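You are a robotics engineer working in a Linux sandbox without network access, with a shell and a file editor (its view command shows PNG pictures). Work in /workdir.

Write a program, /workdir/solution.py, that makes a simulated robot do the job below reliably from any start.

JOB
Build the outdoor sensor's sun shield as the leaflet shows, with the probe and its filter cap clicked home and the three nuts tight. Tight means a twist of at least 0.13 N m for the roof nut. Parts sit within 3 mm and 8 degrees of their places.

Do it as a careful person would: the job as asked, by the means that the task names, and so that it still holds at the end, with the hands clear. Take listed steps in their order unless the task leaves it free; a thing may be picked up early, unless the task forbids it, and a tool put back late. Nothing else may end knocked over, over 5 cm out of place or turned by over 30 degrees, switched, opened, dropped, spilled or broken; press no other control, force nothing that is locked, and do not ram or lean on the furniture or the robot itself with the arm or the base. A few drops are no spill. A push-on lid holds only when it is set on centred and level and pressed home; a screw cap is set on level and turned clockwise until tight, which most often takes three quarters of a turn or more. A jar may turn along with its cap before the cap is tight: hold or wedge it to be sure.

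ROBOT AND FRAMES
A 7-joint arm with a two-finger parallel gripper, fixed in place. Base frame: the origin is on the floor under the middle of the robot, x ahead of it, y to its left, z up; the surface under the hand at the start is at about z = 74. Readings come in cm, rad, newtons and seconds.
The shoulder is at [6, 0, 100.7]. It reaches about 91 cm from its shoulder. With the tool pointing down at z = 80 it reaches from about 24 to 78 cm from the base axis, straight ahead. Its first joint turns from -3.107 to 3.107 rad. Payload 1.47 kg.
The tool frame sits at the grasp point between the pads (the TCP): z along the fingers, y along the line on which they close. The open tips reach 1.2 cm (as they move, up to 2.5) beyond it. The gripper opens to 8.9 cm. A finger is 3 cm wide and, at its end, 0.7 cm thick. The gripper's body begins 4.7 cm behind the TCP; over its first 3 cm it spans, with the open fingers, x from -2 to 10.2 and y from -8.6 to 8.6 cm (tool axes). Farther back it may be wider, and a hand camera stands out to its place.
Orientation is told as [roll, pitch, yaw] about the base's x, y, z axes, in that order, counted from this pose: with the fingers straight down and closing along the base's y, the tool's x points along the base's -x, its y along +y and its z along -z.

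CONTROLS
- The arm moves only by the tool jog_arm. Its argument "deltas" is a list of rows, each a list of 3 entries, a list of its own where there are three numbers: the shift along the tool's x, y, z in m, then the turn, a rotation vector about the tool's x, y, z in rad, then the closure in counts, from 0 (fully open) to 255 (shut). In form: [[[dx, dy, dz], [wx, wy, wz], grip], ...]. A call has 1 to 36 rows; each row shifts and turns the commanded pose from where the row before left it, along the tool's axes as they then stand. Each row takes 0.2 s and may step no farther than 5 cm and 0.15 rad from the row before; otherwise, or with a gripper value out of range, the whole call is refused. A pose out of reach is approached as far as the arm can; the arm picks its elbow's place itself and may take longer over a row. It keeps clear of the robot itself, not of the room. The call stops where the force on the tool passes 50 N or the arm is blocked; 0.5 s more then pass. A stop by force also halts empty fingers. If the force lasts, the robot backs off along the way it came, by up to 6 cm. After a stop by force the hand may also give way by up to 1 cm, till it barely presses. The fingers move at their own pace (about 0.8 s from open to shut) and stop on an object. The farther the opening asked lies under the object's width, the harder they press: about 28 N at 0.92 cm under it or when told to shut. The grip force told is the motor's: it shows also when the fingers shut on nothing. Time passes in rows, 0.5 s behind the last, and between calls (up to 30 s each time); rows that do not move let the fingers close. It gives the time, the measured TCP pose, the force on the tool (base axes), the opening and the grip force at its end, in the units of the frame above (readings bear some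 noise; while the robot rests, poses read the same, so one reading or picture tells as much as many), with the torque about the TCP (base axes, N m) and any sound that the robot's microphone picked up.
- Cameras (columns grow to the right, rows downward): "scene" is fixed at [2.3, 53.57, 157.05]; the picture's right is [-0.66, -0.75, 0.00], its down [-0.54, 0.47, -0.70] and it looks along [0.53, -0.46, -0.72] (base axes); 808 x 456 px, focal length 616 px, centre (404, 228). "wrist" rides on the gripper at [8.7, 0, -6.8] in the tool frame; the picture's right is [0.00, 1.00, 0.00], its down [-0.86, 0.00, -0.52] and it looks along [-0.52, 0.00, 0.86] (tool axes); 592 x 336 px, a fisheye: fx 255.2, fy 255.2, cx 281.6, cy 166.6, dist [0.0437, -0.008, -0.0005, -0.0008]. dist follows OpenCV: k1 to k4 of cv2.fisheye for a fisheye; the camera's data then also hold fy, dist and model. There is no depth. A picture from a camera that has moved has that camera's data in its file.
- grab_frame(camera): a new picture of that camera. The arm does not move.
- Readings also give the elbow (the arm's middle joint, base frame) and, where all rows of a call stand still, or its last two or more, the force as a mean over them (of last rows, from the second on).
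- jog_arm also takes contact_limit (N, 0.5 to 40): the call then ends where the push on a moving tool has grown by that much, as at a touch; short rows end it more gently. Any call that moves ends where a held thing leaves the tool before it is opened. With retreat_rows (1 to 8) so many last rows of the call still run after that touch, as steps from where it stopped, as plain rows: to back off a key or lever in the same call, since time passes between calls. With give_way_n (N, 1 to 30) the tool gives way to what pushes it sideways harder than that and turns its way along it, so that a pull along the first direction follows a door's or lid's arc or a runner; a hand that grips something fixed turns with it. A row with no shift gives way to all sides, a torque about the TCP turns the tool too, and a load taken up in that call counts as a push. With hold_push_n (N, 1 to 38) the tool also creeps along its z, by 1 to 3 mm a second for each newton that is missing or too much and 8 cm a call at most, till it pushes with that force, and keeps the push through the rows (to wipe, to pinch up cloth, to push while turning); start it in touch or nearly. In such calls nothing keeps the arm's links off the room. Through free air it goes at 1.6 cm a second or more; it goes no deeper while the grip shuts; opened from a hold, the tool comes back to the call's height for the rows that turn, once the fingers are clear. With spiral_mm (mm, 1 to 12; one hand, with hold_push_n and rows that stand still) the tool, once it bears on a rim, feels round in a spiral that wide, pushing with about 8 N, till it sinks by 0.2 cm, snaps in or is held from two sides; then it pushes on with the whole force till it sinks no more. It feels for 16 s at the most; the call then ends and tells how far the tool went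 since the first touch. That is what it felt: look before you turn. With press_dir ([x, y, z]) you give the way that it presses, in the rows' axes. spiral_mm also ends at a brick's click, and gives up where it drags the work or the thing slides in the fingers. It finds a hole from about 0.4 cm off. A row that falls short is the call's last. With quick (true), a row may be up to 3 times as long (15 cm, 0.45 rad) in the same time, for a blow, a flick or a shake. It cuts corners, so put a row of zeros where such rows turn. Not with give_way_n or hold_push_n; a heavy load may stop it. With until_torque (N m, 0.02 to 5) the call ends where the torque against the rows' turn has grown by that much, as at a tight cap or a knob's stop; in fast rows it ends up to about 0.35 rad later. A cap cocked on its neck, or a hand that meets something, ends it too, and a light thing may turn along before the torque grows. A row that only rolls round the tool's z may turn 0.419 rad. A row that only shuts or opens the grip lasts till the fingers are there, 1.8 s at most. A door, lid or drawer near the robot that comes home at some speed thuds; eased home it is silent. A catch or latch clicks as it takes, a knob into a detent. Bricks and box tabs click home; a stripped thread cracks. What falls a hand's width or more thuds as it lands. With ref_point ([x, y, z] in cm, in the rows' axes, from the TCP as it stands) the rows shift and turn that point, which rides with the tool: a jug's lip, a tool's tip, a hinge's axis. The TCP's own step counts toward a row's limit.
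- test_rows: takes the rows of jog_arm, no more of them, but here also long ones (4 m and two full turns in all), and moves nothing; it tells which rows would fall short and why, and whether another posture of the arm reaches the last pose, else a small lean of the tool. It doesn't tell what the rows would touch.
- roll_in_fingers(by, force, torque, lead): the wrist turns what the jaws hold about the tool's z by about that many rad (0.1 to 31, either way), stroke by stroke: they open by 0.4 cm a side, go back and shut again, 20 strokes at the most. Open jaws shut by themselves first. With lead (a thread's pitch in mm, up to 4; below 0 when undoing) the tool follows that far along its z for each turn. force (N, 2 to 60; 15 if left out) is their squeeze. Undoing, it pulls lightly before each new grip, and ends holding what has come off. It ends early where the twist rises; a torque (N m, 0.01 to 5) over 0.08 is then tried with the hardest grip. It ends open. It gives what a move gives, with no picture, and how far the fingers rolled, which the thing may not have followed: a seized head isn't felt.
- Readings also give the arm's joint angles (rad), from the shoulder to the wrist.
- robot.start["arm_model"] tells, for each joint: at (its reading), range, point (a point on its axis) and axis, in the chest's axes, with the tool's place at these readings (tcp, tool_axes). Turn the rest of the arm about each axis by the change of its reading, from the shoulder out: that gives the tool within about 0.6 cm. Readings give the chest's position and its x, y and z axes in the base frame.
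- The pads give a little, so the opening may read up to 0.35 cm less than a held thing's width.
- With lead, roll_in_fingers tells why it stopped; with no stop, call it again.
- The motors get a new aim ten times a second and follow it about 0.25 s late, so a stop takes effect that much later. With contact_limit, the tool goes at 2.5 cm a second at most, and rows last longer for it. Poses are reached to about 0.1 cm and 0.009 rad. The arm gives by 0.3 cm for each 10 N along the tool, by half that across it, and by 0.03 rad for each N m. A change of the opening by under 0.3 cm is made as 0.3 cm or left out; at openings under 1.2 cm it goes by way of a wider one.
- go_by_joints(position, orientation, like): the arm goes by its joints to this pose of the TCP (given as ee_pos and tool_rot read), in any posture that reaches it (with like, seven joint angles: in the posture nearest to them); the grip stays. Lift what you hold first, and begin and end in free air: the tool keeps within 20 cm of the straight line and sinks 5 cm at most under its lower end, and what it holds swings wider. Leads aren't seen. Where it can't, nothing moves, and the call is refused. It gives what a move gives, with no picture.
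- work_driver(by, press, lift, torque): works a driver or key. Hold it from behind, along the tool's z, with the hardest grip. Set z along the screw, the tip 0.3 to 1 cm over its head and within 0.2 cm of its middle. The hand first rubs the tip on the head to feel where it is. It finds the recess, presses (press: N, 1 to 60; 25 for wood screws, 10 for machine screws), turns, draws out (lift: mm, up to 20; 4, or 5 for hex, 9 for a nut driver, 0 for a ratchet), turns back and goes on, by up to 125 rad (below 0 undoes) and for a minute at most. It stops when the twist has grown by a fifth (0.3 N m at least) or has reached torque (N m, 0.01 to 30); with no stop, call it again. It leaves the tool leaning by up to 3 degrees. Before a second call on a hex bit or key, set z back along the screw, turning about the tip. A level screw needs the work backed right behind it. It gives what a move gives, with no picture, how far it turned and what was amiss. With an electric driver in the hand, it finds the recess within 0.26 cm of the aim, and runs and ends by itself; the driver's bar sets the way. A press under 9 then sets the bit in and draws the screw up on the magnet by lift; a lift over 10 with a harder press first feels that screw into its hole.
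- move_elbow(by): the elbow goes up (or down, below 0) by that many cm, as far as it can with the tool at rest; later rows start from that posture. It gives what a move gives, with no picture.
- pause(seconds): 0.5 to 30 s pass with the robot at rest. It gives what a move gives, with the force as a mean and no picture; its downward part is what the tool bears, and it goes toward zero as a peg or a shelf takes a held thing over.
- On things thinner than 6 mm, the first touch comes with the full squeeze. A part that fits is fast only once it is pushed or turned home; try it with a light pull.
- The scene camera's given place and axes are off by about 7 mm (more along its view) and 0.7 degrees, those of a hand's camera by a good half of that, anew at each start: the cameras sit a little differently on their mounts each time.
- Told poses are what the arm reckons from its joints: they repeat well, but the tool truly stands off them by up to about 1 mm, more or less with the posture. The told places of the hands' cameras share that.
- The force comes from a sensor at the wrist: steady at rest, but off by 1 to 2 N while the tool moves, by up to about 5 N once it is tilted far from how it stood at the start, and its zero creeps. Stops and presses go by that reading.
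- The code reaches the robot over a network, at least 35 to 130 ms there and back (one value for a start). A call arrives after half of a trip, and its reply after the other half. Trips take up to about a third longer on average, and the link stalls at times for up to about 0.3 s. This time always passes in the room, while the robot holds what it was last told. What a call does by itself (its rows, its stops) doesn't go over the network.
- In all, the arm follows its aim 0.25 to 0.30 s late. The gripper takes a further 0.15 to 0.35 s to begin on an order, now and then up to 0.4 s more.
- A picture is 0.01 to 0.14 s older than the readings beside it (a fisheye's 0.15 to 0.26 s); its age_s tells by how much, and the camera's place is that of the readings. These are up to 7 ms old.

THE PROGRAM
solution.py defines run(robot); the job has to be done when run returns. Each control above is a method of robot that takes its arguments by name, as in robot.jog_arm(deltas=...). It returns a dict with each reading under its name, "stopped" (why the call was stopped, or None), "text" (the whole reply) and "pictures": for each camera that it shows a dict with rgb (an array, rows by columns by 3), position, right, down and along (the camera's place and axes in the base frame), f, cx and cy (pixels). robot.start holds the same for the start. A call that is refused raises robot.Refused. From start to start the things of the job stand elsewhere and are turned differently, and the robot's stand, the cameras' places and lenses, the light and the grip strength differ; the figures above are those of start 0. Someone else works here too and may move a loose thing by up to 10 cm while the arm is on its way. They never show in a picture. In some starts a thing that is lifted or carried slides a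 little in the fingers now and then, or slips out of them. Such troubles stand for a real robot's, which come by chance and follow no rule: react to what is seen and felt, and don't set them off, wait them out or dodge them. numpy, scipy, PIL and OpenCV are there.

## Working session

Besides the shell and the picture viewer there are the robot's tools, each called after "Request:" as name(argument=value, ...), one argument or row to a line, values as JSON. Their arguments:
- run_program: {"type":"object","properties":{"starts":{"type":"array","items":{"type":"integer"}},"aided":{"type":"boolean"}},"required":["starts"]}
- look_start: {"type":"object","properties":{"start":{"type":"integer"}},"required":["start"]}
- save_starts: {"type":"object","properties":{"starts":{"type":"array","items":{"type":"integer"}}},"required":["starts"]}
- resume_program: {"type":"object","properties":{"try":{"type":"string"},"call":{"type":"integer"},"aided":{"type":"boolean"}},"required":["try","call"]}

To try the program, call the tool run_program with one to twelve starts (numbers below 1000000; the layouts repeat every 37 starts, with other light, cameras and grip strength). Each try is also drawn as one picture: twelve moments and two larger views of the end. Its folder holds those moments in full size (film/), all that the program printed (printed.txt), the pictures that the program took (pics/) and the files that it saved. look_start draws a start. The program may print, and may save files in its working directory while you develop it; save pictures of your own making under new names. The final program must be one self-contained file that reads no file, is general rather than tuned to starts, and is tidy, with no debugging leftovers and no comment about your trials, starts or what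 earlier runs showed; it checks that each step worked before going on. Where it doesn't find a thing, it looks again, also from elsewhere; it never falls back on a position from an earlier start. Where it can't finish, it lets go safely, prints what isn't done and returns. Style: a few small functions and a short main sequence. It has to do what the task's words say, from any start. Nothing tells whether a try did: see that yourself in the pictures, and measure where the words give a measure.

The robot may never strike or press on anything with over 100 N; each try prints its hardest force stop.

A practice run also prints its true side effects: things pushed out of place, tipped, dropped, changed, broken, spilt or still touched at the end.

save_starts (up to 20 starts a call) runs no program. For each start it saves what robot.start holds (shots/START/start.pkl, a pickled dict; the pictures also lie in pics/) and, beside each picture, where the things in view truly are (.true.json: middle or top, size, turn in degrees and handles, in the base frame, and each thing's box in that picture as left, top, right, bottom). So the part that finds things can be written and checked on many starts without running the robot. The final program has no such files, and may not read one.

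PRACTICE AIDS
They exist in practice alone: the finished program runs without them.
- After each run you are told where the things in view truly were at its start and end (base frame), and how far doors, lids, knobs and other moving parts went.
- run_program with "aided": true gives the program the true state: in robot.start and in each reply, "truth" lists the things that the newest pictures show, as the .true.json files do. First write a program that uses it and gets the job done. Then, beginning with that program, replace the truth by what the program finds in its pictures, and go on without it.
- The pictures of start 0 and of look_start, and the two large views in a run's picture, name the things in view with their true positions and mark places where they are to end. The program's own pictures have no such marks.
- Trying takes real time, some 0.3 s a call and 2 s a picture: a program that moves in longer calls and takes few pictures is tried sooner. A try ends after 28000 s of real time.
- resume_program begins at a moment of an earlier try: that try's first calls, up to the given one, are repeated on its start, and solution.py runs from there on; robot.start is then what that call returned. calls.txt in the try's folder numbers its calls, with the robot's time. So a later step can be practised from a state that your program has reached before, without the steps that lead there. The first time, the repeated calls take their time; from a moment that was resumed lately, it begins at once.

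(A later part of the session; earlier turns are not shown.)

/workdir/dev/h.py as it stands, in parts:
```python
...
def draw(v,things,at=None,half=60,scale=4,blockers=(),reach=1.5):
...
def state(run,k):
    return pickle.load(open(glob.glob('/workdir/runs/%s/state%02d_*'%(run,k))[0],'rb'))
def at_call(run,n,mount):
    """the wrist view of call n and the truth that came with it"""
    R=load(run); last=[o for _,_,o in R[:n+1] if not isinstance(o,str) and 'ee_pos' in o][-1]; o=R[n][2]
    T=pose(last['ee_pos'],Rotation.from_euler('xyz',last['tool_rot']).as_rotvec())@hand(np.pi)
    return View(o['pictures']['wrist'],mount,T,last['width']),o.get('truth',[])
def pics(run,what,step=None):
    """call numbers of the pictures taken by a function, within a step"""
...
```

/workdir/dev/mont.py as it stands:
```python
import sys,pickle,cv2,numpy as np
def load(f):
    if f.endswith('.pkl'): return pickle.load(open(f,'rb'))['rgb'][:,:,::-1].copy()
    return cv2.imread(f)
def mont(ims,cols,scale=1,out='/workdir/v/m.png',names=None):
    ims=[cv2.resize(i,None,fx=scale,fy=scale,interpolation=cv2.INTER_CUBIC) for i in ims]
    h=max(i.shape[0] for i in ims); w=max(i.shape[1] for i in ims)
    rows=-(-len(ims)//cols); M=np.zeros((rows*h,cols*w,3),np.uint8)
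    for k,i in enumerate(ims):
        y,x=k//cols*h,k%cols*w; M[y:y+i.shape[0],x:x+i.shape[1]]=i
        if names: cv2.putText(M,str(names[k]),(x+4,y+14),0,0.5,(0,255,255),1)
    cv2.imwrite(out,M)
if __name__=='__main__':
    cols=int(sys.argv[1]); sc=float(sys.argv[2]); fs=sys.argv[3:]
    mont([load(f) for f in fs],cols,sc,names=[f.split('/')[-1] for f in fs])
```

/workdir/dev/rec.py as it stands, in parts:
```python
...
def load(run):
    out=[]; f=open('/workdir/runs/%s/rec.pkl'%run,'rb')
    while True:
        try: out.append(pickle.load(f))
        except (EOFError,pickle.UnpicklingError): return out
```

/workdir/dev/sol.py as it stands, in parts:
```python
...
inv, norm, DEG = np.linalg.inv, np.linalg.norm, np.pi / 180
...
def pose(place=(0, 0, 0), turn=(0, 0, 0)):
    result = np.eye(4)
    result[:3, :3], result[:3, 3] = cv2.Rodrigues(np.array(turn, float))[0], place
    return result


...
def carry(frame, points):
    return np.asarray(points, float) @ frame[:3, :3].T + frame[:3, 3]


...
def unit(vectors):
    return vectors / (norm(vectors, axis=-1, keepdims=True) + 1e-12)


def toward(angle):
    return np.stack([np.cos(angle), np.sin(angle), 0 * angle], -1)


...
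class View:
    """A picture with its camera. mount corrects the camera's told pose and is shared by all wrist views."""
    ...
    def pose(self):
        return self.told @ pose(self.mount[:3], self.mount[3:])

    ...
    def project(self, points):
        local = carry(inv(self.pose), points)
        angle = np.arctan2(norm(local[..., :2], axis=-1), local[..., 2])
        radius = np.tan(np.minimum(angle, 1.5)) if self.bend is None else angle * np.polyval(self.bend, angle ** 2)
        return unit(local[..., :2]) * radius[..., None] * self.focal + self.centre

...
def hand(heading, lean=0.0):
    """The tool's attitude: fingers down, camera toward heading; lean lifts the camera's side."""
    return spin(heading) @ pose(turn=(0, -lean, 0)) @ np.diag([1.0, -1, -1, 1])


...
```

View /workdir/start0/pics/000_scene.png

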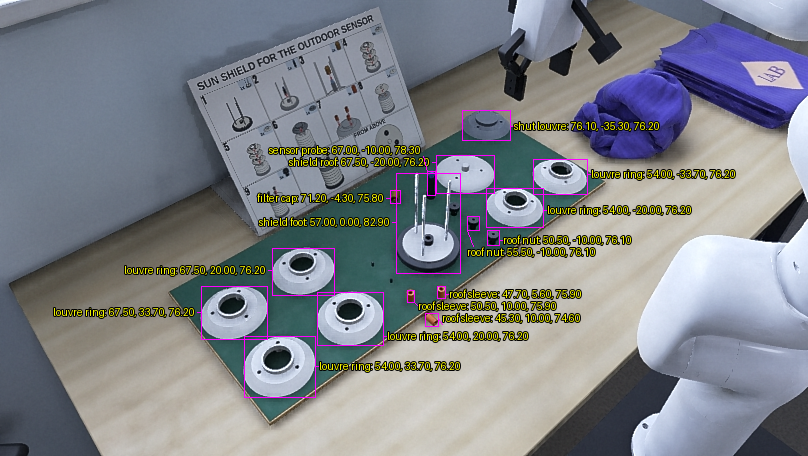

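```bash
cd /workdir; sed -n 645,740p runs/012_start1/log.txt | cut -c1-190
```

```text
#493 jog pick<build<run t710 [54.03, -13.98, 79.85] F [-0.1, -1.3, 0.4] w 3.56  
#494 jog creep<pick<build t711 [54.16, -14.08, 79.45] F [0.0, -1.2, 0.4] w 3.56  
#495 jog creep<pick<build t712 [54.09, -14.01, 79.3] F [0.1, -1.6, 1.0] w 3.56  
#496 jog creep<pick<build t714 [54.11, -14.03, 78.92] F [0.2, -1.7, 1.2] w 3.56  
#497 jog creep<pick<build t714 [54.07, -14.05, 78.94] F [-1.0, -3.0, 1.0] w 3.56  
#498 jog creep<pick<build t715 [54.07, -14.04, 78.94] F [-0.9, -3.0, 0.9] w 3.56  
#499 jog grip<pick t716 [54.06, -14.05, 78.95] F [0.0, -3.1, 0.6] w 2.11  
#500 jog pick<build t718 [54.09, -13.95, 80.41] F [0.0, -1.9, -0.6] w 2.11  
#501 jog pick<build t719 [54.1, -13.81, 82.95] F [0.6, -0.6, -0.1] w 2.11  
#502 pic pick<build<run<<module>
   > held 0.46 [-0.03  0.01  0.01] [[-0.01  0.01 -1.  ]
 [-0.09  0.01  3.93]]
#503 jog travel<thread_on t722 [54.11, -13.88, 92.98] F [0.4, -0.5, -0.2] w 2.11  
#504 go_ travel<thread_on<fit_part<build t724 [58.87, -3.85, 105.94] F [0.3, -0.6, -0.3] w 2.11  
#505 jog travel<thread_on<fit_part t729 [58.89, -3.85, 95.84] F [0.4, -0.4, 0.1] w 2.11  
   > place 0.48 -0.78
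#506 pic thread_on<fit_part<build<run
   > held 0.7 [-0.05 -0.06  0.01] [[-0.02  0.01 -1.  ]
 [-0.13 -0.05  3.95]]
   > foot 0.5 [55.59 -3.89 75.05] [-0.    0.01  0.08] [ 0.04 -0.08 -0.69]
#507 jog creep<thread_on<fit_part t730 [58.89, -4.04, 95.65] F [0.5, -0.4, 0.1] w 2.11  
#508 jog creep<thread_on<fit_part t731 [59.0, -4.01, 95.3] F [0.4, -0.4, 0.0] w 2.11  
#509 jog creep<thread_on<fit_part t732 [58.91, -3.98, 95.0] F [0.4, -0.6, 0.0] w 2.11  
#510 jog creep<thread_on<fit_part t733 [58.91, -3.99, 94.99] F [0.4, -0.4, 0.1] w 2.11  
#511 jog thread_on<fit_part t735 [58.98, -4.0, 94.6] F [3.9, -0.8, -0.4] w 2.09 stopped in row 6: the force on the tool changed by as much as was aske 
   > blocked (0, 0) -0.21 [ 3.9 -0.8 -0.4]
#512 jog thread_on<fit_part t736 [58.84, -3.99, 95.56] F [0.4, -0.4, -0.3] w 2.09  
#513 jog creep<thread_on<fit_part t737 [59.06, -4.0, 95.65] F [0.3, -0.6, -0.1] w 2.09  
#514 jog creep<thread_on<fit_part t738 [59.07, -4.01, 95.24] F [0.3, -0.6, 0.1] w 2.09  
#515 jog creep<thread_on<fit_part t739 [58.98, -3.98, 95.04] F [0.4, -0.5, 0.2] w 2.09  
#516 jog creep<thread_on<fit_part t740 [58.97, -3.99, 95.03] F [0.4, -0.6, 0.1] w 2.09  
#517 jog creep<thread_on<fit_part t740 [59.04, -3.99, 95.12] F [0.5, -0.5, 0.0] w 2.09  
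#518 jog thread_on<fit_part t742 [59.01, -4.03, 94.64] F [0.4, -0.5, 0.3] w 2.09 stopped in row 6: the force on the tool changed by as much as was aske 
   > blocked (1, 0) -0.17 [ 0.4 -0.5  0.3]
#519 jog thread_on<fit_part t743 [58.98, -4.02, 95.59] F [0.3, -0.7, -0.4] w 2.09  
#520 jog creep<thread_on<fit_part t744 [58.9, -4.02, 95.56] F [0.3, -0.7, -0.1] w 2.09  
#521 jog creep<thread_on<fit_part t745 [58.77, -4.02, 95.29] F [0.4, -0.5, 0.1] w 2.09  
#522 jog creep<thread_on<fit_part t746 [58.93, -4.04, 95.14] F [0.4, -0.6, 0.1] w 2.09  
#523 jog creep<thread_on<fit_part t747 [58.83, -3.9, 95.01] F [0.2, -0.7, 0.0] w 2.09  
#524 jog creep<thread_on<fit_part t748 [58.83, -4.02, 94.99] F [0.2, -0.6, 0.0] w 2.09  
#525 jog thread_on<fit_part t749 [58.86, -4.02, 94.72] F [0.3, -0.7, 0.6] w 2.09 stopped in row 6: the force on the tool changed by as much as was aske 
   > blocked (-1, 0) -0.09 [ 0.3 -0.7  0.6]
#526 jog thread_on<fit_part t750 [58.82, -4.0, 95.68] F [0.3, -0.8, -0.2] w 2.09  
#527 jog creep<thread_on<fit_part t751 [58.95, -4.01, 95.6] F [0.3, -0.7, 0.0] w 2.09  
#528 jog creep<thread_on<fit_part t752 [58.96, -3.83, 95.29] F [0.2, -0.7, 0.0] w 2.09  
#529 jog creep<thread_on<fit_part t753 [58.94, -3.94, 95.06] F [0.3, -0.5, -0.1] w 2.09  
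#530 jog thread_on<fit_part t755 [58.9, -3.97, 94.71] F [0.2, -0.6, 0.4] w 2.09 stopped in row 5: the force on the tool changed by as much as was aske 
   > blocked (0, 1) -0.1 [ 0.2 -0.6  0.4]
#531 jog thread_on<fit_part t756 [58.88, -3.96, 95.71] F [0.3, -0.7, -0.2] w 2.09  
#532 jog creep<thread_on<fit_part t756 [58.89, -4.06, 95.62] F [0.2, -0.7, -0.2] w 2.09  
#533 jog creep<thread_on<fit_part t758 [59.01, -4.08, 95.26] F [0.2, -0.6, -0.1] w 2.09  
#534 jog creep<thread_on<fit_part t758 [58.89, -4.09, 95.06] F [0.3, -0.6, 0.0] w 2.09  
#535 jog creep<thread_on<fit_part t759 [58.89, -4.09, 95.02] F [0.2, -0.5, 0.0] w 2.09  
#536 jog creep<thread_on<fit_part t760 [58.93, -4.09, 95.04] F [0.4, -0.6, -0.2] w 2.09  
#537 jog thread_on<fit_part t762 [59.03, -4.09, 94.78] F [0.6, -0.6, 0.4] w 2.0 stopped in row 4: the force on the tool changed by as much as was aske 
   > blocked (0, -1) -0.03 [ 0.6 -0.6  0.4]
#538 jog thread_on<fit_part t762 [58.79, -4.07, 95.2] F [-1.3, -0.8, -12.9] w 2.0  
#539 pic thread_on<fit_part<build<run
   > held 0.69 [0.27 0.01 0.1 ] [[-0.07  0.01 -1.  ]
 [ 0.13 -0.04  4.05]]
   > foot 0.78 [55.42 -4.02 75.05] [-0.17 -0.14 -0.  ] [-0.   -0.01 -0.01]
#540 jog creep<thread_on<fit_part t764 [59.0, -4.16, 95.76] F [-0.2, -0.3, -12.8] w 2.0  
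#541 jog creep<thread_on<fit_part t765 [58.96, -4.14, 95.77] F [1.5, -0.5, -6.3] w 2.0  
#542 jog creep<thread_on<fit_part t766 [59.05, -4.12, 95.73] F [2.6, -0.5, -2.8] w 2.0 stopped in row 3: the force on the tool changed by as much as was aske 
#543 jog thread_on<fit_part t768 [59.01, -4.13, 95.74] F [2.9, -0.5, -2.8] w 2.0 stopped in row 5: the force on the tool changed by as much as was aske 
   > blocked (2, 0) 0.82 [ 2.9 -0.5 -2.8]
#544 jog thread_on<fit_part t769 [58.77, -4.1, 96.17] F [0.3, -0.3, -13.5] w 2.0  
#545 jog creep<thread_on<fit_part t770 [58.74, -4.17, 96.24] F [2.1, -0.2, -4.1] w 2.0  
#546 jog creep<thread_on<fit_part t772 [58.41, -4.12, 95.58] F [0.6, -0.9, 2.4] w 2.0  
#547 jog creep<thread_on<fit_part t773 [58.38, -4.11, 95.57] F [0.3, -0.6, 0.4] w 2.0 stopped in row 2: the force on the tool changed by as much as was aske 
#548 jog thread_on<fit_part t774 [58.38, -4.11, 95.55] F [0.1, -0.5, 0.6] w 2.0 stopped in row 3: the force on the tool changed by as much as was aske 
   > blocked (-2, 0) 0.63 [ 0.1 -0.5  0.6]
#549 jog thread_on<fit_part t775 [58.31, -4.11, 96.54] F [0.2, -0.5, -0.3] w 2.0  
#550 jog creep<thread_on<fit_part t776 [58.81, -4.01, 95.7] F [0.2, -0.6, -0.1] w 2.0  
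#551 jog creep<thread_on<fit_part t777 [58.82, -4.05, 95.66] F [0.4, -0.6, 4.3] w 2.0  
#552 jog creep<thread_on<fit_part t778 [58.85, -4.06, 95.66] F [0.2, -0.6, -0.2] w 2.0 stopped in row 2: the force on the tool changed by as much as was aske 
#553 jog thread_on<fit_part t780 [58.82, -4.06, 95.66] F [0.2, -0.6, 0.3] w 2.0 stopped in row 3: the force on the tool changed by as much as was aske 
   > blocked (1, 1) 0.74 [ 0.2 -0.6  0.3]
#554 jog thread_on<fit_part t781 [58.75, -4.07, 96.63] F [0.0, -0.5, -0.3] w 2.0  
#555 jog creep<thread_on<fit_part t782 [58.63, -4.27, 95.71] F [0.3, -0.6, 0.0] w 2.0  
#556 jog creep<thread_on<fit_part t784 [58.61, -4.18, 95.65] F [0.1, -0.9, 0.6] w 2.0 stopped in row 2: the force on the tool changed by as much as was aske 
#557 jog thread_on<fit_part t785 [58.62, -4.18, 95.65] F [0.0, -0.7, 0.4] w 2.0 stopped in row 4: the force on the tool changed by as much as was aske 
   > blocked (-1, -1) 0.73 [ 0.  -0.7  0.4]
#558 jog thread_on<fit_part t786 [58.65, -4.2, 96.59] F [0.1, -0.6, -0.2] w 2.0  
#559 jog creep<thread_on<fit_part t787 [58.71, -4.18, 95.72] F [0.1, -0.5, 0.0] w 2.0  
#560 jog creep<thread_on<fit_part t789 [58.81, -4.26, 95.68] F [0.0, -0.3, 0.4] w 2.0 stopped in row 2: the force on the tool changed by as much as was aske 
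#561 jog thread_on<fit_part t790 [58.75, -4.25, 95.67] F [0.1, -0.5, 0.6] w 2.0 stopped in row 3: the force on the tool changed by as much as was aske 
   > blocked (1, -1) 0.75 [ 0.1 -0.5  0.6]
#562 jog thread_on<fit_part t791 [58.69, -4.24, 96.65] F [0.3, -0.6, -0.3] w 2.0  
#563 pic thread_on<fit_part<build<run
   > held 0.67 [ 0.35 -0.01  0.05] [[-0.24  0.   -0.97]
 [ 0.49 -0.05  4.1 ]]
   > foot 0.01 [55.47 -4.05 75.06] [ 0.05 -0.02  0.01] [0.   0.   0.14]
   !! nut: the foot is not where it was; trying again
#564 jog travel<put_down t793 [58.69, -4.25, 102.69] F [0.3, -0.5, -0.3] w 2.0  
#565 go_ travel<put_down<build<run t794 [54.02, -21.96, 81.09] F [0.4, 0.0, -0.1] w 2.0  
```

```bash
cd /workdir; ls runs/008_start10; grep -n "snap" runs/0*/log.txt | cut -c1-170 | head -20; for s in 3 17 27; do echo "--- $s"; awk '/== step 0/,/== step 1/' runs/012_start$s/log.txt | grep "   >\|!!" | cut -c1-110 | head -30; done
```

```text
calls.txt
film
film.png
log.txt
p_before.pkl
p_end.pkl
p_grip.pkl
p_in.pkl
p_near.pkl
p_near_s.pkl
p_over.pkl
p_pushed.pkl
pics
printed.txt
solution.py
runs/008_start2/log.txt:15:#19 push25 t 47.3 [55.82, -10.05, 82.04] off[0.03, 0.01, 0.54] F [-3.5, 6.2, 25.9] M [0.12, -0.12, -0.01] w 1.4 28.0  {'mean force': [-2.0, 5.7
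runs/012_start1/log.txt:75:#58 jog click_home<fit_part t94 [53.63, -4.07, 81.44] F [0.1, -1.7, 14.9] w 1.41  {'heard': 'snap'}
runs/012_start1/log.txt:76:   > press 81.44 [ 0.1 -1.7 14.9] snap
runs/012_start1/log.txt:159:#123 jog click_home<fit_part t194 [56.88, -5.87, 83.75] F [-4.0, 1.6, 18.6] w 1.56  {'heard': 'snap'}
runs/012_start1/log.txt:160:   > press 83.75 [-4.   1.6 18.6] snap
runs/012_start17/log.txt:126:#101 jog click_home<fit_part t140 [58.11, -13.17, 81.55] F [-6.2, 0.2, 14.0] w 1.41  {'heard': 'snap'}
runs/012_start17/log.txt:127:   > press 81.55 [-6.2  0.2 14. ] snap
--- 3
   > hover probe 0.28 0.52 0
   > held 0.35 [-0.27 -0.06 -0.2 ] [[ 0.9   0.03 -0.44]
   > place 2.48 0.43
   > held 0.52 [-0.14  0.08 -0.04] [[ 0.91  0.01 -0.42]
   > foot 0.71 [57.   -5.03 74.99] [-0.04 -0.   -0.01] [ 0.09 -0.16  0.57]
   > blocked (0, 0) -0.28 [-1.3 -1.4 -0.1]
   > blocked (1, 0) -0.28 [-0.9 -1.6 -0.5]
   > blocked (-1, 0) -0.29 [-1.  -1.9  0. ]
   > blocked (0, 1) -0.27 [-0.8 -1.7 -0.2]
   > blocked (0, -1) -0.27 [-1.4 -1.4  0. ]
   > held 0.47 [-0.2   0.04 -0.22] [[ 0.93  0.   -0.37]
   > foot 0.72 [56.97 -5.04 74.96] [-0.03 -0.   -0.03] [ 0.06 -0.07 -0.06]
   > blocked (2, 0) -0.34 [-1.1 -1.9 -0.5]
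   > press 82.37 [-3.  -1.5  5.8] None
   > press 82.35 [-4.  -1.3 10.8] None
   > press 82.36 [-3.9 -1.4 14.9] None
   > press 82.32 [-3.  -1.1 18.6] None
   > press 82.24 [-0.7 -1.2 22.2] None
   > press 82.2 [-0.8 -1.5 25.1] None
   > press 82.08 [-2.4 -0.8 30.5] None
   > press 81.94 [-1.9 -0.9 31.5] None
   > press 81.7 [-3.1 -1.2 33.4] None
   > press 81.55 [-2.1 -1.3 37.2] None
   > press 81.37 [-2.4 -1.1 38.2] None
   > press 81.18 [-1.6 -1.  38.3] None
   > press 80.7 [-2.6 -0.9 38.4] None
   > press 80.55 [-2.  -1.  38.6] None
   > foot 0.7 [57.03 -5.04 75.  ] [ 0.06 -0.01  0.04] [-0.01 -0.    0.12]
   > placed probe 0.23 [ 0.01 -0.18  0.55]
--- 17
   > hover probe 0.36 0.52 0
   > held 0.49 [-0.24  0.06 -0.15] [[ 0.89 -0.03 -0.46]
   > place 3.01 239.0
   > held 0.51 [0.12 0.01 0.04] [[ 0.87 -0.03 -0.48]
   > foot 0.66 [ 57.15 -14.92  75.03] [-0.    0.06  0.03] [ 0.05  0.02 -0.07]
   > blocked (0, 0) -0.14 [-3.4 -1.  -0.1]
   > blocked (1, 0) -0.16 [-2.8 -1.  -0.5]
   > blocked (-1, 0) -0.19 [-2.6 -1.7 -0.4]
   > blocked (0, 1) -0.18 [-3.8  0.   1.8]
   > blocked (0, -1) -0.28 [-2.3 -1.5  0.3]
   > held 0.57 [-0.   -0.07 -0.02] [[ 0.88 -0.02 -0.48]
   > foot 0.73 [ 57.17 -14.92  75.04] [ 0.03 -0.    0.01] [-0.04  0.03 -0.07]
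   > blocked (2, 0) -0.28 [-3.1 -0.9 -0.1]
   > blocked (-2, 0) -0.28 [-3.4 -1.9  0.1]
   > blocked (1, 1) -0.21 [-2.  -1.4 -0.6]
   > blocked (-1, -1) -0.32 [-2.1 -1.5  0.6]
   > press 82.28 [-3.4 -1.2  4.4] None
   > press 82.12 [-3.3  0.1  6.9] None
   > press 82.03 [-4.4  0.6 10.4] None
   > press 81.93 [-6.   1.3 14.9] None
   > press 81.55 [-6.2  0.2 14. ] snap
   > foot 0.77 [ 57.16 -14.91  75.1 ] [-0.01  0.01  0.06] [0.04 0.03 0.16]
   > placed probe 0.62 [-0.03  0.01 -0.24]
--- 27
   > hover probe 0.37 0.55 0
   > held 0.5 [-0.15  0.03 -0.01] [[ 0.86 -0.01 -0.5 ]
   > place 2.46 -0.65
   > held 0.59 [-0.2  -0.05 -0.18] [[ 0.89  0.01 -0.46]
   > foot 0.77 [ 61.94 -14.98  75.03] [-0.09 -0.03  0.03] [ 0.18 -0.12  0.41]
   > blocked (0, 0) -0.33 [0.  0.6 0.8]
   > press 82.31 [-0.8  0.6  3.8] None
   > press 82.18 [-1.6  0.9  6.1] None
   > press 81.98 [-1.2  1.1  8.7] None
   > press 81.89 [ 0.2  0.8 11.2] None
   > press 81.83 [ 0.2  1.  13.9] None
   > press 81.78 [ 0.   1.1 16.9] None
   > press 81.7 [-1.8  1.4 21.6] None
   > press 81.61 [-2.3  2.5 23.9] None
   > press 81.33 [-1.9  2.4 25.1] None
   > press 80.93 [-1.5  1.3 24.4] None
   > press 80.91 [-3.6  1.8 29.5] None
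   > press 80.73 [-3.8  2.  30.7] None
   > press 80.43 [-3.5  2.  30.6] None
   > press 80.42 [-6.7  2.5 36.7] None
   > foot 0.74 [ 62.03 -14.97  75.12] [0.09 0.   0.09] [ 0.06 -0.12 -0.26]
   > placed probe 0.48 [ 0.03 -0.02 -0.2 ]
```

```bash
cd /workdir; cut -c1-260 runs/008_start2/log.txt; echo; cut -c1-200 runs/008_start10/log.txt | head -24; python3 - <<'E'
import sys;sys.path.insert(0,'dev')
from h import *
ims=[]
for run in ('012_start1','012_start3','012_start17','012_start27'):
    job=state(run,0)[0]; m=job.arm.mount
    for n in pics(run,'thread_on',0)[:1]+pics(run,'fit_part',0)[:1]:
        v,T=at_call(run,n,m); p=carry(v.tool,(0.5,0,1.5))
        ims.append(draw(v,[],p,half=70,scale=2.5) if 0 else cv2.resize(np.uint8(v.rgb[60:300,180:400,::-1]),None,fx=1.8,fy=1.8,interpolation=cv2.INTER_CUBIC))
mont(ims[::2]+ims[1::2],4)
E
```

```text
#1 joints t 3.9 [50.0, -10.03, 100.01]  F [0.2, 0.0, 0.0] M [0.0, 0.02, -0.01] w 8.89 0.1  
#2  t 7.1 [65.86, -20.07, 84.46] off[0.01, 0.07, -0.13] F [0.2, 0.1, -0.1] M [0.0, -0.01, 0.0] w 3.53 0.0  
#4 down t 10.2 [65.88, -20.05, 80.33] off[-0.01, 0.05, -0.0] F [0.1, 0.4, 0.0] M [-0.04, 0.0, -0.05] w 3.53 0.1  
#5 grip t 11.6 [65.88, -20.05, 80.35] off[-0.01, 0.05, -0.02] F [0.4, 0.2, 0.2] M [0.0, 0.04, -0.01] w 1.4 27.6  {'mean force': [0.2, 0.5, 0.15]}
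#7 lift t 13.3 [65.88, -20.05, 82.34] off[-0.01, 0.05, -0.01] F [-0.3, 0.2, 0.1] M [-0.03, -0.04, -0.03] w 1.4 27.7  
#8  t 14.8 [65.82, -20.0, 98.28] off[0.05, -0.0, 0.05] F [0.2, 0.4, 0.0] M [-0.05, 0.01, -0.03] w 1.4 28.2  
#9 over t 16.4 [55.81, -10.05, 98.09] off[0.06, 0.05, 0.04] F [0.4, 0.2, -0.1] M [-0.03, 0.02, -0.02] w 1.4 27.2  
#11 down t 22.8 [55.92, -10.01, 83.73] off[-0.05, 0.01, -0.0] F [0.4, 0.5, -0.1] M [-0.05, 0.03, -0.04] w 1.4 28.1  
#14 in t 24.6 [55.9, -10.02, 83.08] off[-0.03, 0.02, -1.15] F [0.4, 0.3, 0.4] M [-0.03, 0.06, -0.03] w 1.4 28.3 stopped in row 5: the force on the tool changed by as much as was asked; the commanded pose now lies on the row's line, as far along as the tool got
#16 spiral t 41.9 [55.85, -10.04, 82.58] off[0.05, 0.02, 0.5] F [4.6, 3.2, 7.2] M [0.07, -0.25, -0.05] w 1.4 27.7  {'mean force': [0.17, 1.52, 7.72], 'the tool went since the first touch': [-0.04, -0.03, -0.3]}
#17 push15 t 43.6 [55.83, -10.06, 82.54] off[0.02, 0.02, 0.04] F [1.7, 4.8, 14.7] M [0.14, -0.2, -0.01] w 1.4 28.3  {'mean force': [1.99, 4.56, 13.83]}
   T sensor probe [57.0, -10.1, 80.6] -89.0 1
#18 push20 t 45.5 [55.82, -10.06, 82.5] off[0.03, 0.02, 0.08] F [-0.8, 5.3, 20.0] M [0.18, -0.18, 0.0] w 1.4 28.1  {'mean force': [-0.23, 5.07, 18.92]}
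   T sensor probe [57.0, -10.1, 80.5] -89.0 1
#19 push25 t 47.3 [55.82, -10.05, 82.04] off[0.03, 0.01, 0.54] F [-3.5, 6.2, 25.9] M [0.12, -0.12, -0.01] w 1.4 28.0  {'mean force': [-2.0, 5.78, 22.1], 'heard': 'snap'}
   T sensor probe [57.0, -10.1, 80.1] -89.0 1
#20 push30 t 49.1 [55.82, -10.05, 82.04] off[0.0, 0.0, 0.0] F [-5.2, 6.4, 29.4] M [0.1, -0.13, 0.02] w 1.4 27.8  {'mean force': [-5.23, 6.47, 29.23]}
   T sensor probe [57.0, -10.1, 80.1] -89.0 0
#21 push38 t 50.9 [55.83, -10.05, 81.99] off[-0.01, 0.0, 0.05] F [-9.0, 7.0, 37.8] M [0.13, -0.2, 0.03] w 1.4 27.7  {'mean force': [-8.67, 7.02, 36.85]}
   T sensor probe [57.0, -10.1, 80.1] -89.0 0
#23  t 51.7 [55.85, -10.06, 82.0] off[-0.03, 0.01, 0.34] F [-5.8, 6.5, 31.0] M [0.11, -0.23, 0.0] w 1.4 27.8  
#24  t 52.6 [55.86, -10.06, 82.0] off[-0.01, 0.0, 0.3] F [-3.9, 5.7, 26.0] M [0.14, -0.28, 0.04] w 1.4 27.7  
#25  t 53.4 [55.87, -10.07, 82.01] off[-0.01, 0.01, 0.29] F [-1.5, 5.3, 20.4] M [0.11, -0.29, 0.02] w 1.4 28.1  
#26  t 54.2 [55.88, -10.06, 82.01] off[-0.01, -0.01, 0.3] F [1.2, 5.0, 14.5] M [0.08, -0.3, 0.0] w 1.4 28.6  
#27  t 55.0 [55.89, -10.06, 82.02] off[-0.01, 0.0, 0.29] F [3.7, 3.5, 8.7] M [0.05, -0.35, -0.03] w 1.4 28.0  
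#28  t 61.0 [55.84, -10.04, 82.02] off[0.05, -0.02, 0.0] F [-1.9, 1.2, -0.6] M [0.17, 0.01, 0.15] w 1.8 0.1  {'mean force': [-0.9, 1.44, -0.48]}
#29  t 62.4 [55.65, -10.28, 95.22] off[0.24, 0.22, 0.8] F [0.1, 0.2, -0.4] M [-0.02, -0.02, -0.01] w 2.38 0.2  

#1 joints t 3.9 [50.0, -10.04, 100.01]  F [-0.1, -0.1, -0.1] M [0.0, -0.01, 0.0] w 8.88 0.1  
#2  t 6.8 [67.39, -19.31, 85.36] off[0.01, 0.0, 0.03] F [0.0, -0.1, -0.1] M [0.01, 0.0, 0.0] w 3.48 0.1  
#4 down t 9.2 [67.43, -19.36, 81.4] off[-0.03, 0.05, -0.01] F [-0.1, 0.2, 0.4] M [-0.04, -0.02, 0.01] w 3.48 0.1  
#5 grip t 10.7 [67.43, -19.36, 81.41] off[-0.03, 0.05, -0.02] F [-0.1, -0.1, 0.3] M [-0.01, -0.03, 0.01] w 1.4 28.0  {'mean force': [-0.04, 0.03, 0.2]}
#7 lift t 12.2 [67.36, -19.34, 83.44] off[0.04, 0.03, -0.05] F [0.0, -0.1, -0.2] M [0.01, 0.0, -0.01] w 1.4 28.1  
#8  t 13.8 [67.39, -19.32, 99.48] off[0.01, 0.01, -0.09] F [0.0, 0.2, 0.7] M [-0.04, 0.01, 0.0] w 1.4 28.1  
#9 over t 15.2 [57.36, -9.3, 99.12] off[0.04, -0.01, 0.07] F [-0.2, -0.3, -0.3] M [0.04, -0.04, 0.01] w 1.4 27.8  
#11 down t 20.6 [57.39, -9.3, 88.61] off[0.01, -0.01, -3.82] F [-0.5, -0.1, 0.4] M [-0.01, -0.05, 0.0] w 1.4 27.6 stopped in row 4: the force on the tool changed by as much as was asked; the commanded
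#14 in t 22.1 [57.4, -9.29, 88.61] off[-0.0, -0.02, -5.62] F [-0.7, -0.1, 0.7] M [0.0, -0.05, -0.01] w 1.4 27.8 stopped in row 3: the force on the tool changed by as much as was asked; the commanded p
#16 spiral t 28.5 [57.14, -9.54, 86.15] off[0.26, 0.25, 2.46] F [-1.1, -1.1, 1.6] M [0.07, -0.11, -0.02] w 1.4 28.3 stopped in row 2: it sank and bears again, or is held from two sides; the commanded 
#17 push15 t 30.3 [57.18, -9.52, 86.14] off[-0.04, -0.02, 0.01] F [-6.8, 1.1, 13.6] M [0.1, -0.05, 0.06] w 1.4 27.8  {'mean force': [-7.38, 0.45, 13.15]}
   T sensor probe [56.8, -10.1, 83.0] -90.0 2
#18 push20 t 32.2 [57.21, -9.56, 86.14] off[-0.07, 0.02, 0.01] F [-11.6, 1.0, 20.4] M [0.26, -0.06, 0.04] w 1.4 27.6  {'mean force': [-11.17, 0.89, 19.33]}
   T sensor probe [56.9, -10.1, 83.0] -90.0 2
#19 push25 t 34.0 [57.24, -9.56, 86.14] off[-0.1, 0.02, 0.01] F [-13.1, 1.3, 24.7] M [0.32, -0.22, 0.24] w 1.4 28.1  {'mean force': [-13.49, 1.17, 23.97]}
   T sensor probe [56.9, -10.1, 83.0] -90.0 2
#20 push30 t 35.9 [57.27, -9.54, 86.16] off[-0.13, 0.0, -0.01] F [-15.6, 1.9, 30.1] M [0.54, -0.16, 0.28] w 1.4 27.8  {'mean force': [-15.46, 1.51, 29.02]}
   T sensor probe [57.0, -10.1, 83.0] -90.0 2
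#21 push38 t 37.7 [57.34, -9.56, 86.17] off[-0.07, 0.02, -0.01] F [-19.8, 1.0, 36.4] M [0.71, -0.12, 0.26] w 1.4 28.1  {'mean force': [-20.18, 2.14, 36.67]}
   T sensor probe [57.0, -10.1, 83.0] -89.0 2
#23  t 38.7 [57.32, -9.55, 86.15] off[-0.05, 0.01, 0.31] F [-15.9, 1.5, 31.4] M [0.62, -0.16, 0.18] w 1.4 27.9  
#24  t 39.5 [57.31, -9.55, 86.14] off[0.01, 0.0, 0.31] F [-13.0, 0.9, 25.5] M [0.53, -0.13, 0.26] w 1.4 27.7  
#25  t 40.4 [57.29, -9.55, 86.14] off[0.02, 0.0, 0.3] F [-11.2, 0.5, 21.1] M [0.44, -0.15, 0.26] w 1.4 27.9  
#26  t 41.2 [57.29, -9.56, 86.14] off[0.0, 0.01, 0.3] F [-7.8, -0.3, 15.8] M [0.37, -0.08, 0.25] w 1.4 28.5  
```

View /workdir/v/m.png

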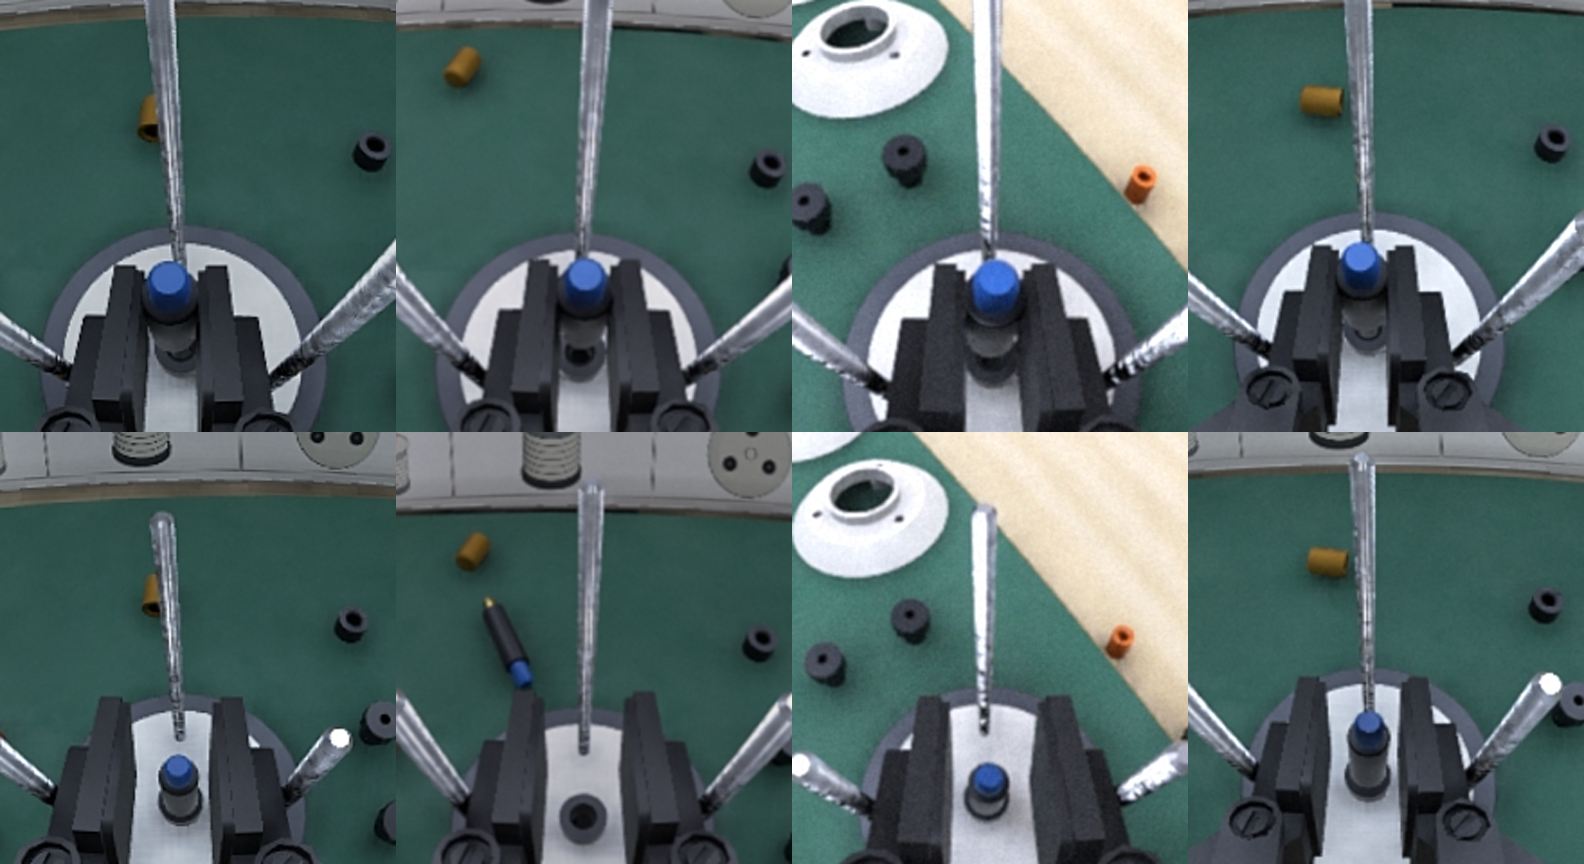

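```bash
cd /workdir; python3 - <<'E'
import sys;sys.path.insert(0,'dev')
from h import *
run='012_start3'; job=state(run,0)[0]; m=job.arm.mount
R=load(run); ims=[]
P=[n for n,(a,b,c) in enumerate(R) if a=='grab_frame']; n0=pics(run,'fit_part',0)[0]
best=[]
for n in P:
    if n<n0: continue
    v,T=at_call(run,n,m)
    for t in T:
        if t['name']=='sensor probe': best.append((norm(v.eye-t['centre']),n,t))
best.sort(key=lambda x:x[0]); print(best[0][2]); print([(round(d),n) for d,n,_ in best[:8]])
for d,n,t in best[:4]:
    v,T=at_call(run,n,m); ims.append(draw(v,[],t['centre'],half=60,scale=4))
mont(ims,4)
E
```

```text
{'name': 'sensor probe', 'centre': [67.1, -0.7, 75.7], 'size': [1.4, 1.4, 6.2], 'yaw': -64.0, 'tilt': 90, 'foot_top_z': [74.7, 76.7]}
[(10, 108), (10, 122), (10, 129), (10, 101), (10, 115), (11, 139), (18, 112), (18, 105)]
```

View /workdir/v/m.png

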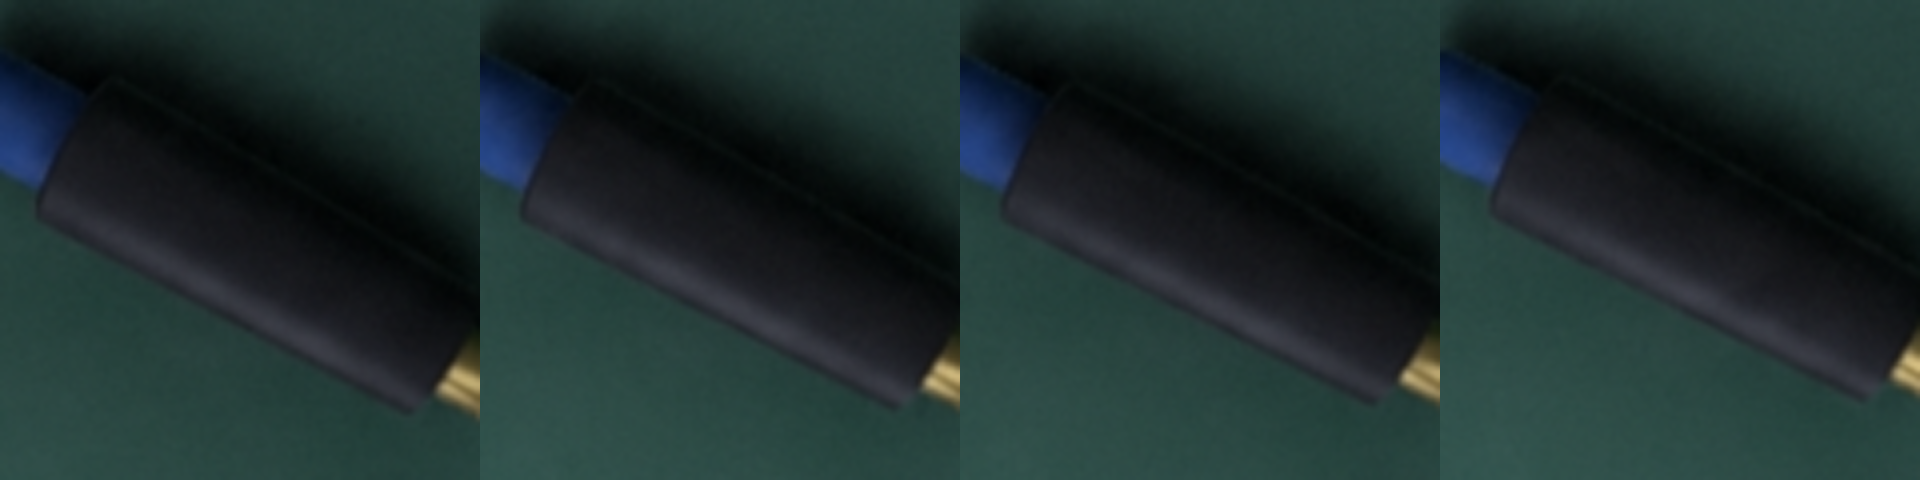

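```bash
cd /workdir; python3 - <<'E'
import sys;sys.path.insert(0,'dev')
from h import *
run='012_start3'; job=state(run,0)[0]; m=job.arm.mount; ims=[]
for n in (108,112):
    v,T=at_call(run,n,m); c=np.array([67.1,-.7,75.7]); a=toward(np.array((-64+90)*DEG)); 
    s=unit(np.cross(a,v.eye-c)); print(unit(v.eye-c)@a)
    u=np.arange(-3.8,3.8,.01); w=np.arange(-1.1,1.1,.01)
    g=c+u[None,:,None]*a+w[:,None,None]*s
    im=np.uint8(np.clip(cv2.remap(v.rgb,np.float32(v.project(g)),None,cv2.INTER_CUBIC)/255,0,1)**.6*255)[:,:,::-1].copy()
    for k in range(0,len(u),10): cv2.line(im,(k,0),(k,14 if (k-30)%50==0 else 6),(0,255,255))
    for k in range(0,len(w),10): cv2.line(im,(0,k),(14 if (k-10)%50==0 else 6,k),(0,255,255))
    ims.append(im)
mont(ims,1,1.6)
E
```

```text
-0.06383774980136342
0.10671562591219147
```

View /workdir/v/m.png

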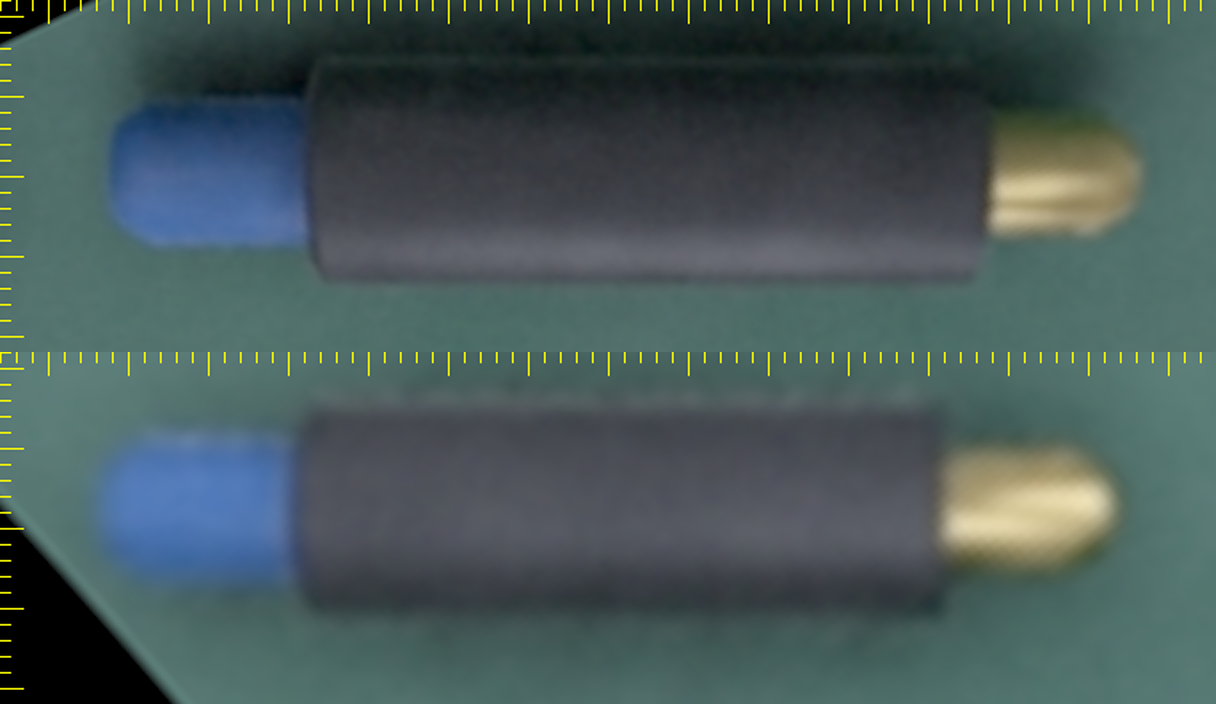

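```bash
cd /workdir; cat >> dev/h.py <<'E'
def flat(v,c,a,lu=1.8,lw=1.3):
    """picture laid on the plane through a part's axis, with mm ticks"""
    c=np.array(c,float); s=unit(np.cross(a,v.eye-c)); u=np.arange(-lu,lu,.01); w=np.arange(-lw,lw,.01)
    g=c+u[None,:,None]*a+w[:,None,None]*s
    im=np.uint8(np.clip(cv2.remap(v.rgb,np.float32(v.project(g)),None,cv2.INTER_CUBIC)/255,0,1)**.7*255)[:,:,::-1].copy()
    for k in range(0,len(u),10): cv2.line(im,(k,0),(k,14 if (k-round(lu*100))%50==0 else 6),(0,255,255))
    for k in range(0,len(w),10): cv2.line(im,(0,k),(14 if (k-round(lw*100))%50==0 else 6,k),(0,255,255))
    return im
def sightings(name,runs,far=24):
    out=[]
    for run in runs:
        m=state(run,0)[0].arm.mount; R=load(run); last=None
        for n,(a,b,o) in enumerate(R):
            if isinstance(o,str): continue
            if 'ee_pos' in o: last=o
            if a=='grab_frame' and 'wrist' in o['pictures']:
                T=pose(last['ee_pos'],Rotation.from_euler('xyz',last['tool_rot']).as_rotvec())@hand(np.pi); v=View(o['pictures']['wrist'],m,T,last['width']); v.n=n; v.run=run
                out+=[(v,t) for t in o.get('truth',[]) if t['name']==name and norm(v.eye-t['centre'])<far]
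    return out
E
python3 - <<'E'
import sys;sys.path.insert(0,'dev')
from h import *
S=[(v,t) for v,t in sightings('filter cap',['012_start1','012_start3','012_start17','012_start27'],21) if t['tilt']>80 and t['centre'][2]<76]
ims=[];names=[]
S=[(abs(unit(v.eye-t['centre'])@toward(np.array((t['yaw']+90)*DEG))),v,t) for v,t in S]; S.sort(key=lambda s:s[0])
print([(round(f,2),v.run[9:],v.n,round(norm(v.eye-t['centre']))) for f,v,t in S])
for f,v,t in [S[i] for i in np.linspace(0,len(S)-1,10).astype(int)]:
    a=toward(np.array((t['yaw']+90)*DEG)); ims.append(flat(v,t['centre'],a) if f<.3 else cv2.resize(draw(v,[],t['centre'],half=30,scale=4),(260,260))); names.append('%.2f %s #%d'%(unit(v.eye-t['centre'])@a,v.run[9:],v.n))
mont(ims,5,.85,names=names)
E
```

```text
[(np.float64(0.01), '1', 67, 18), (np.float64(0.01), '17', 132, 18), (np.float64(0.01), '3', 108, 13), (np.float64(0.03), '3', 122, 13), (np.float64(0.03), '27', 68, 19), (np.float64(0.03), '1', 72, 14), (np.float64(0.03), '27', 61, 19), (np.float64(0.03), '27', 75, 19), (np.float64(0.04), '3', 101, 13), (np.float64(0.04), '3', 129, 13), (np.float64(0.04), '27', 82, 19), (np.float64(0.05), '3', 115, 13), (np.float64(0.08), '17', 20, 18), (np.float64(0.08), '17', 28, 19), (np.float64(0.1), '17', 112, 18), (np.float64(0.1), '3', 103, 18), (np.float64(0.1), '3', 96, 18), (np.float64(0.11), '3', 124, 18), (np.float64(0.11), '3', 117, 18), (np.float64(0.12), '3', 110, 18), (np.float64(0.15), '1', 89, 18), (np.float64(0.22), '1', 91, 18), (np.float64(0.29), '27', 63, 19), (np.float64(0.29), '27', 77, 19), (np.float64(0.29), '27', 84, 20), (np.float64(0.29), '27', 70, 19), (np.float64(0.31), '1', 69, 18), (np.float64(0.31), '17', 130, 18), (np.float64(0.35), '3', 112, 18), (np.float64(0.35), '17', 110, 18), (np.float64(0.36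), '3', 105, 18), (np.float64(0.36), '3', 119, 18), (np.float64(0.36), '3', 126, 18), (np.float64(0.36), '3', 98, 18), (np.float64(0.6), '17', 115, 14), (np.float64(0.83), '27', 87, 14), (np.float64(0.83), '27', 73, 14), (np.float64(0.83), '27', 80, 14), (np.float64(0.84), '27', 66, 14), (np.float64(0.84), '17', 135, 12), (np.float64(0.84), '1', 94, 12), (np.float64(0.85), '1', 99, 13)]
```

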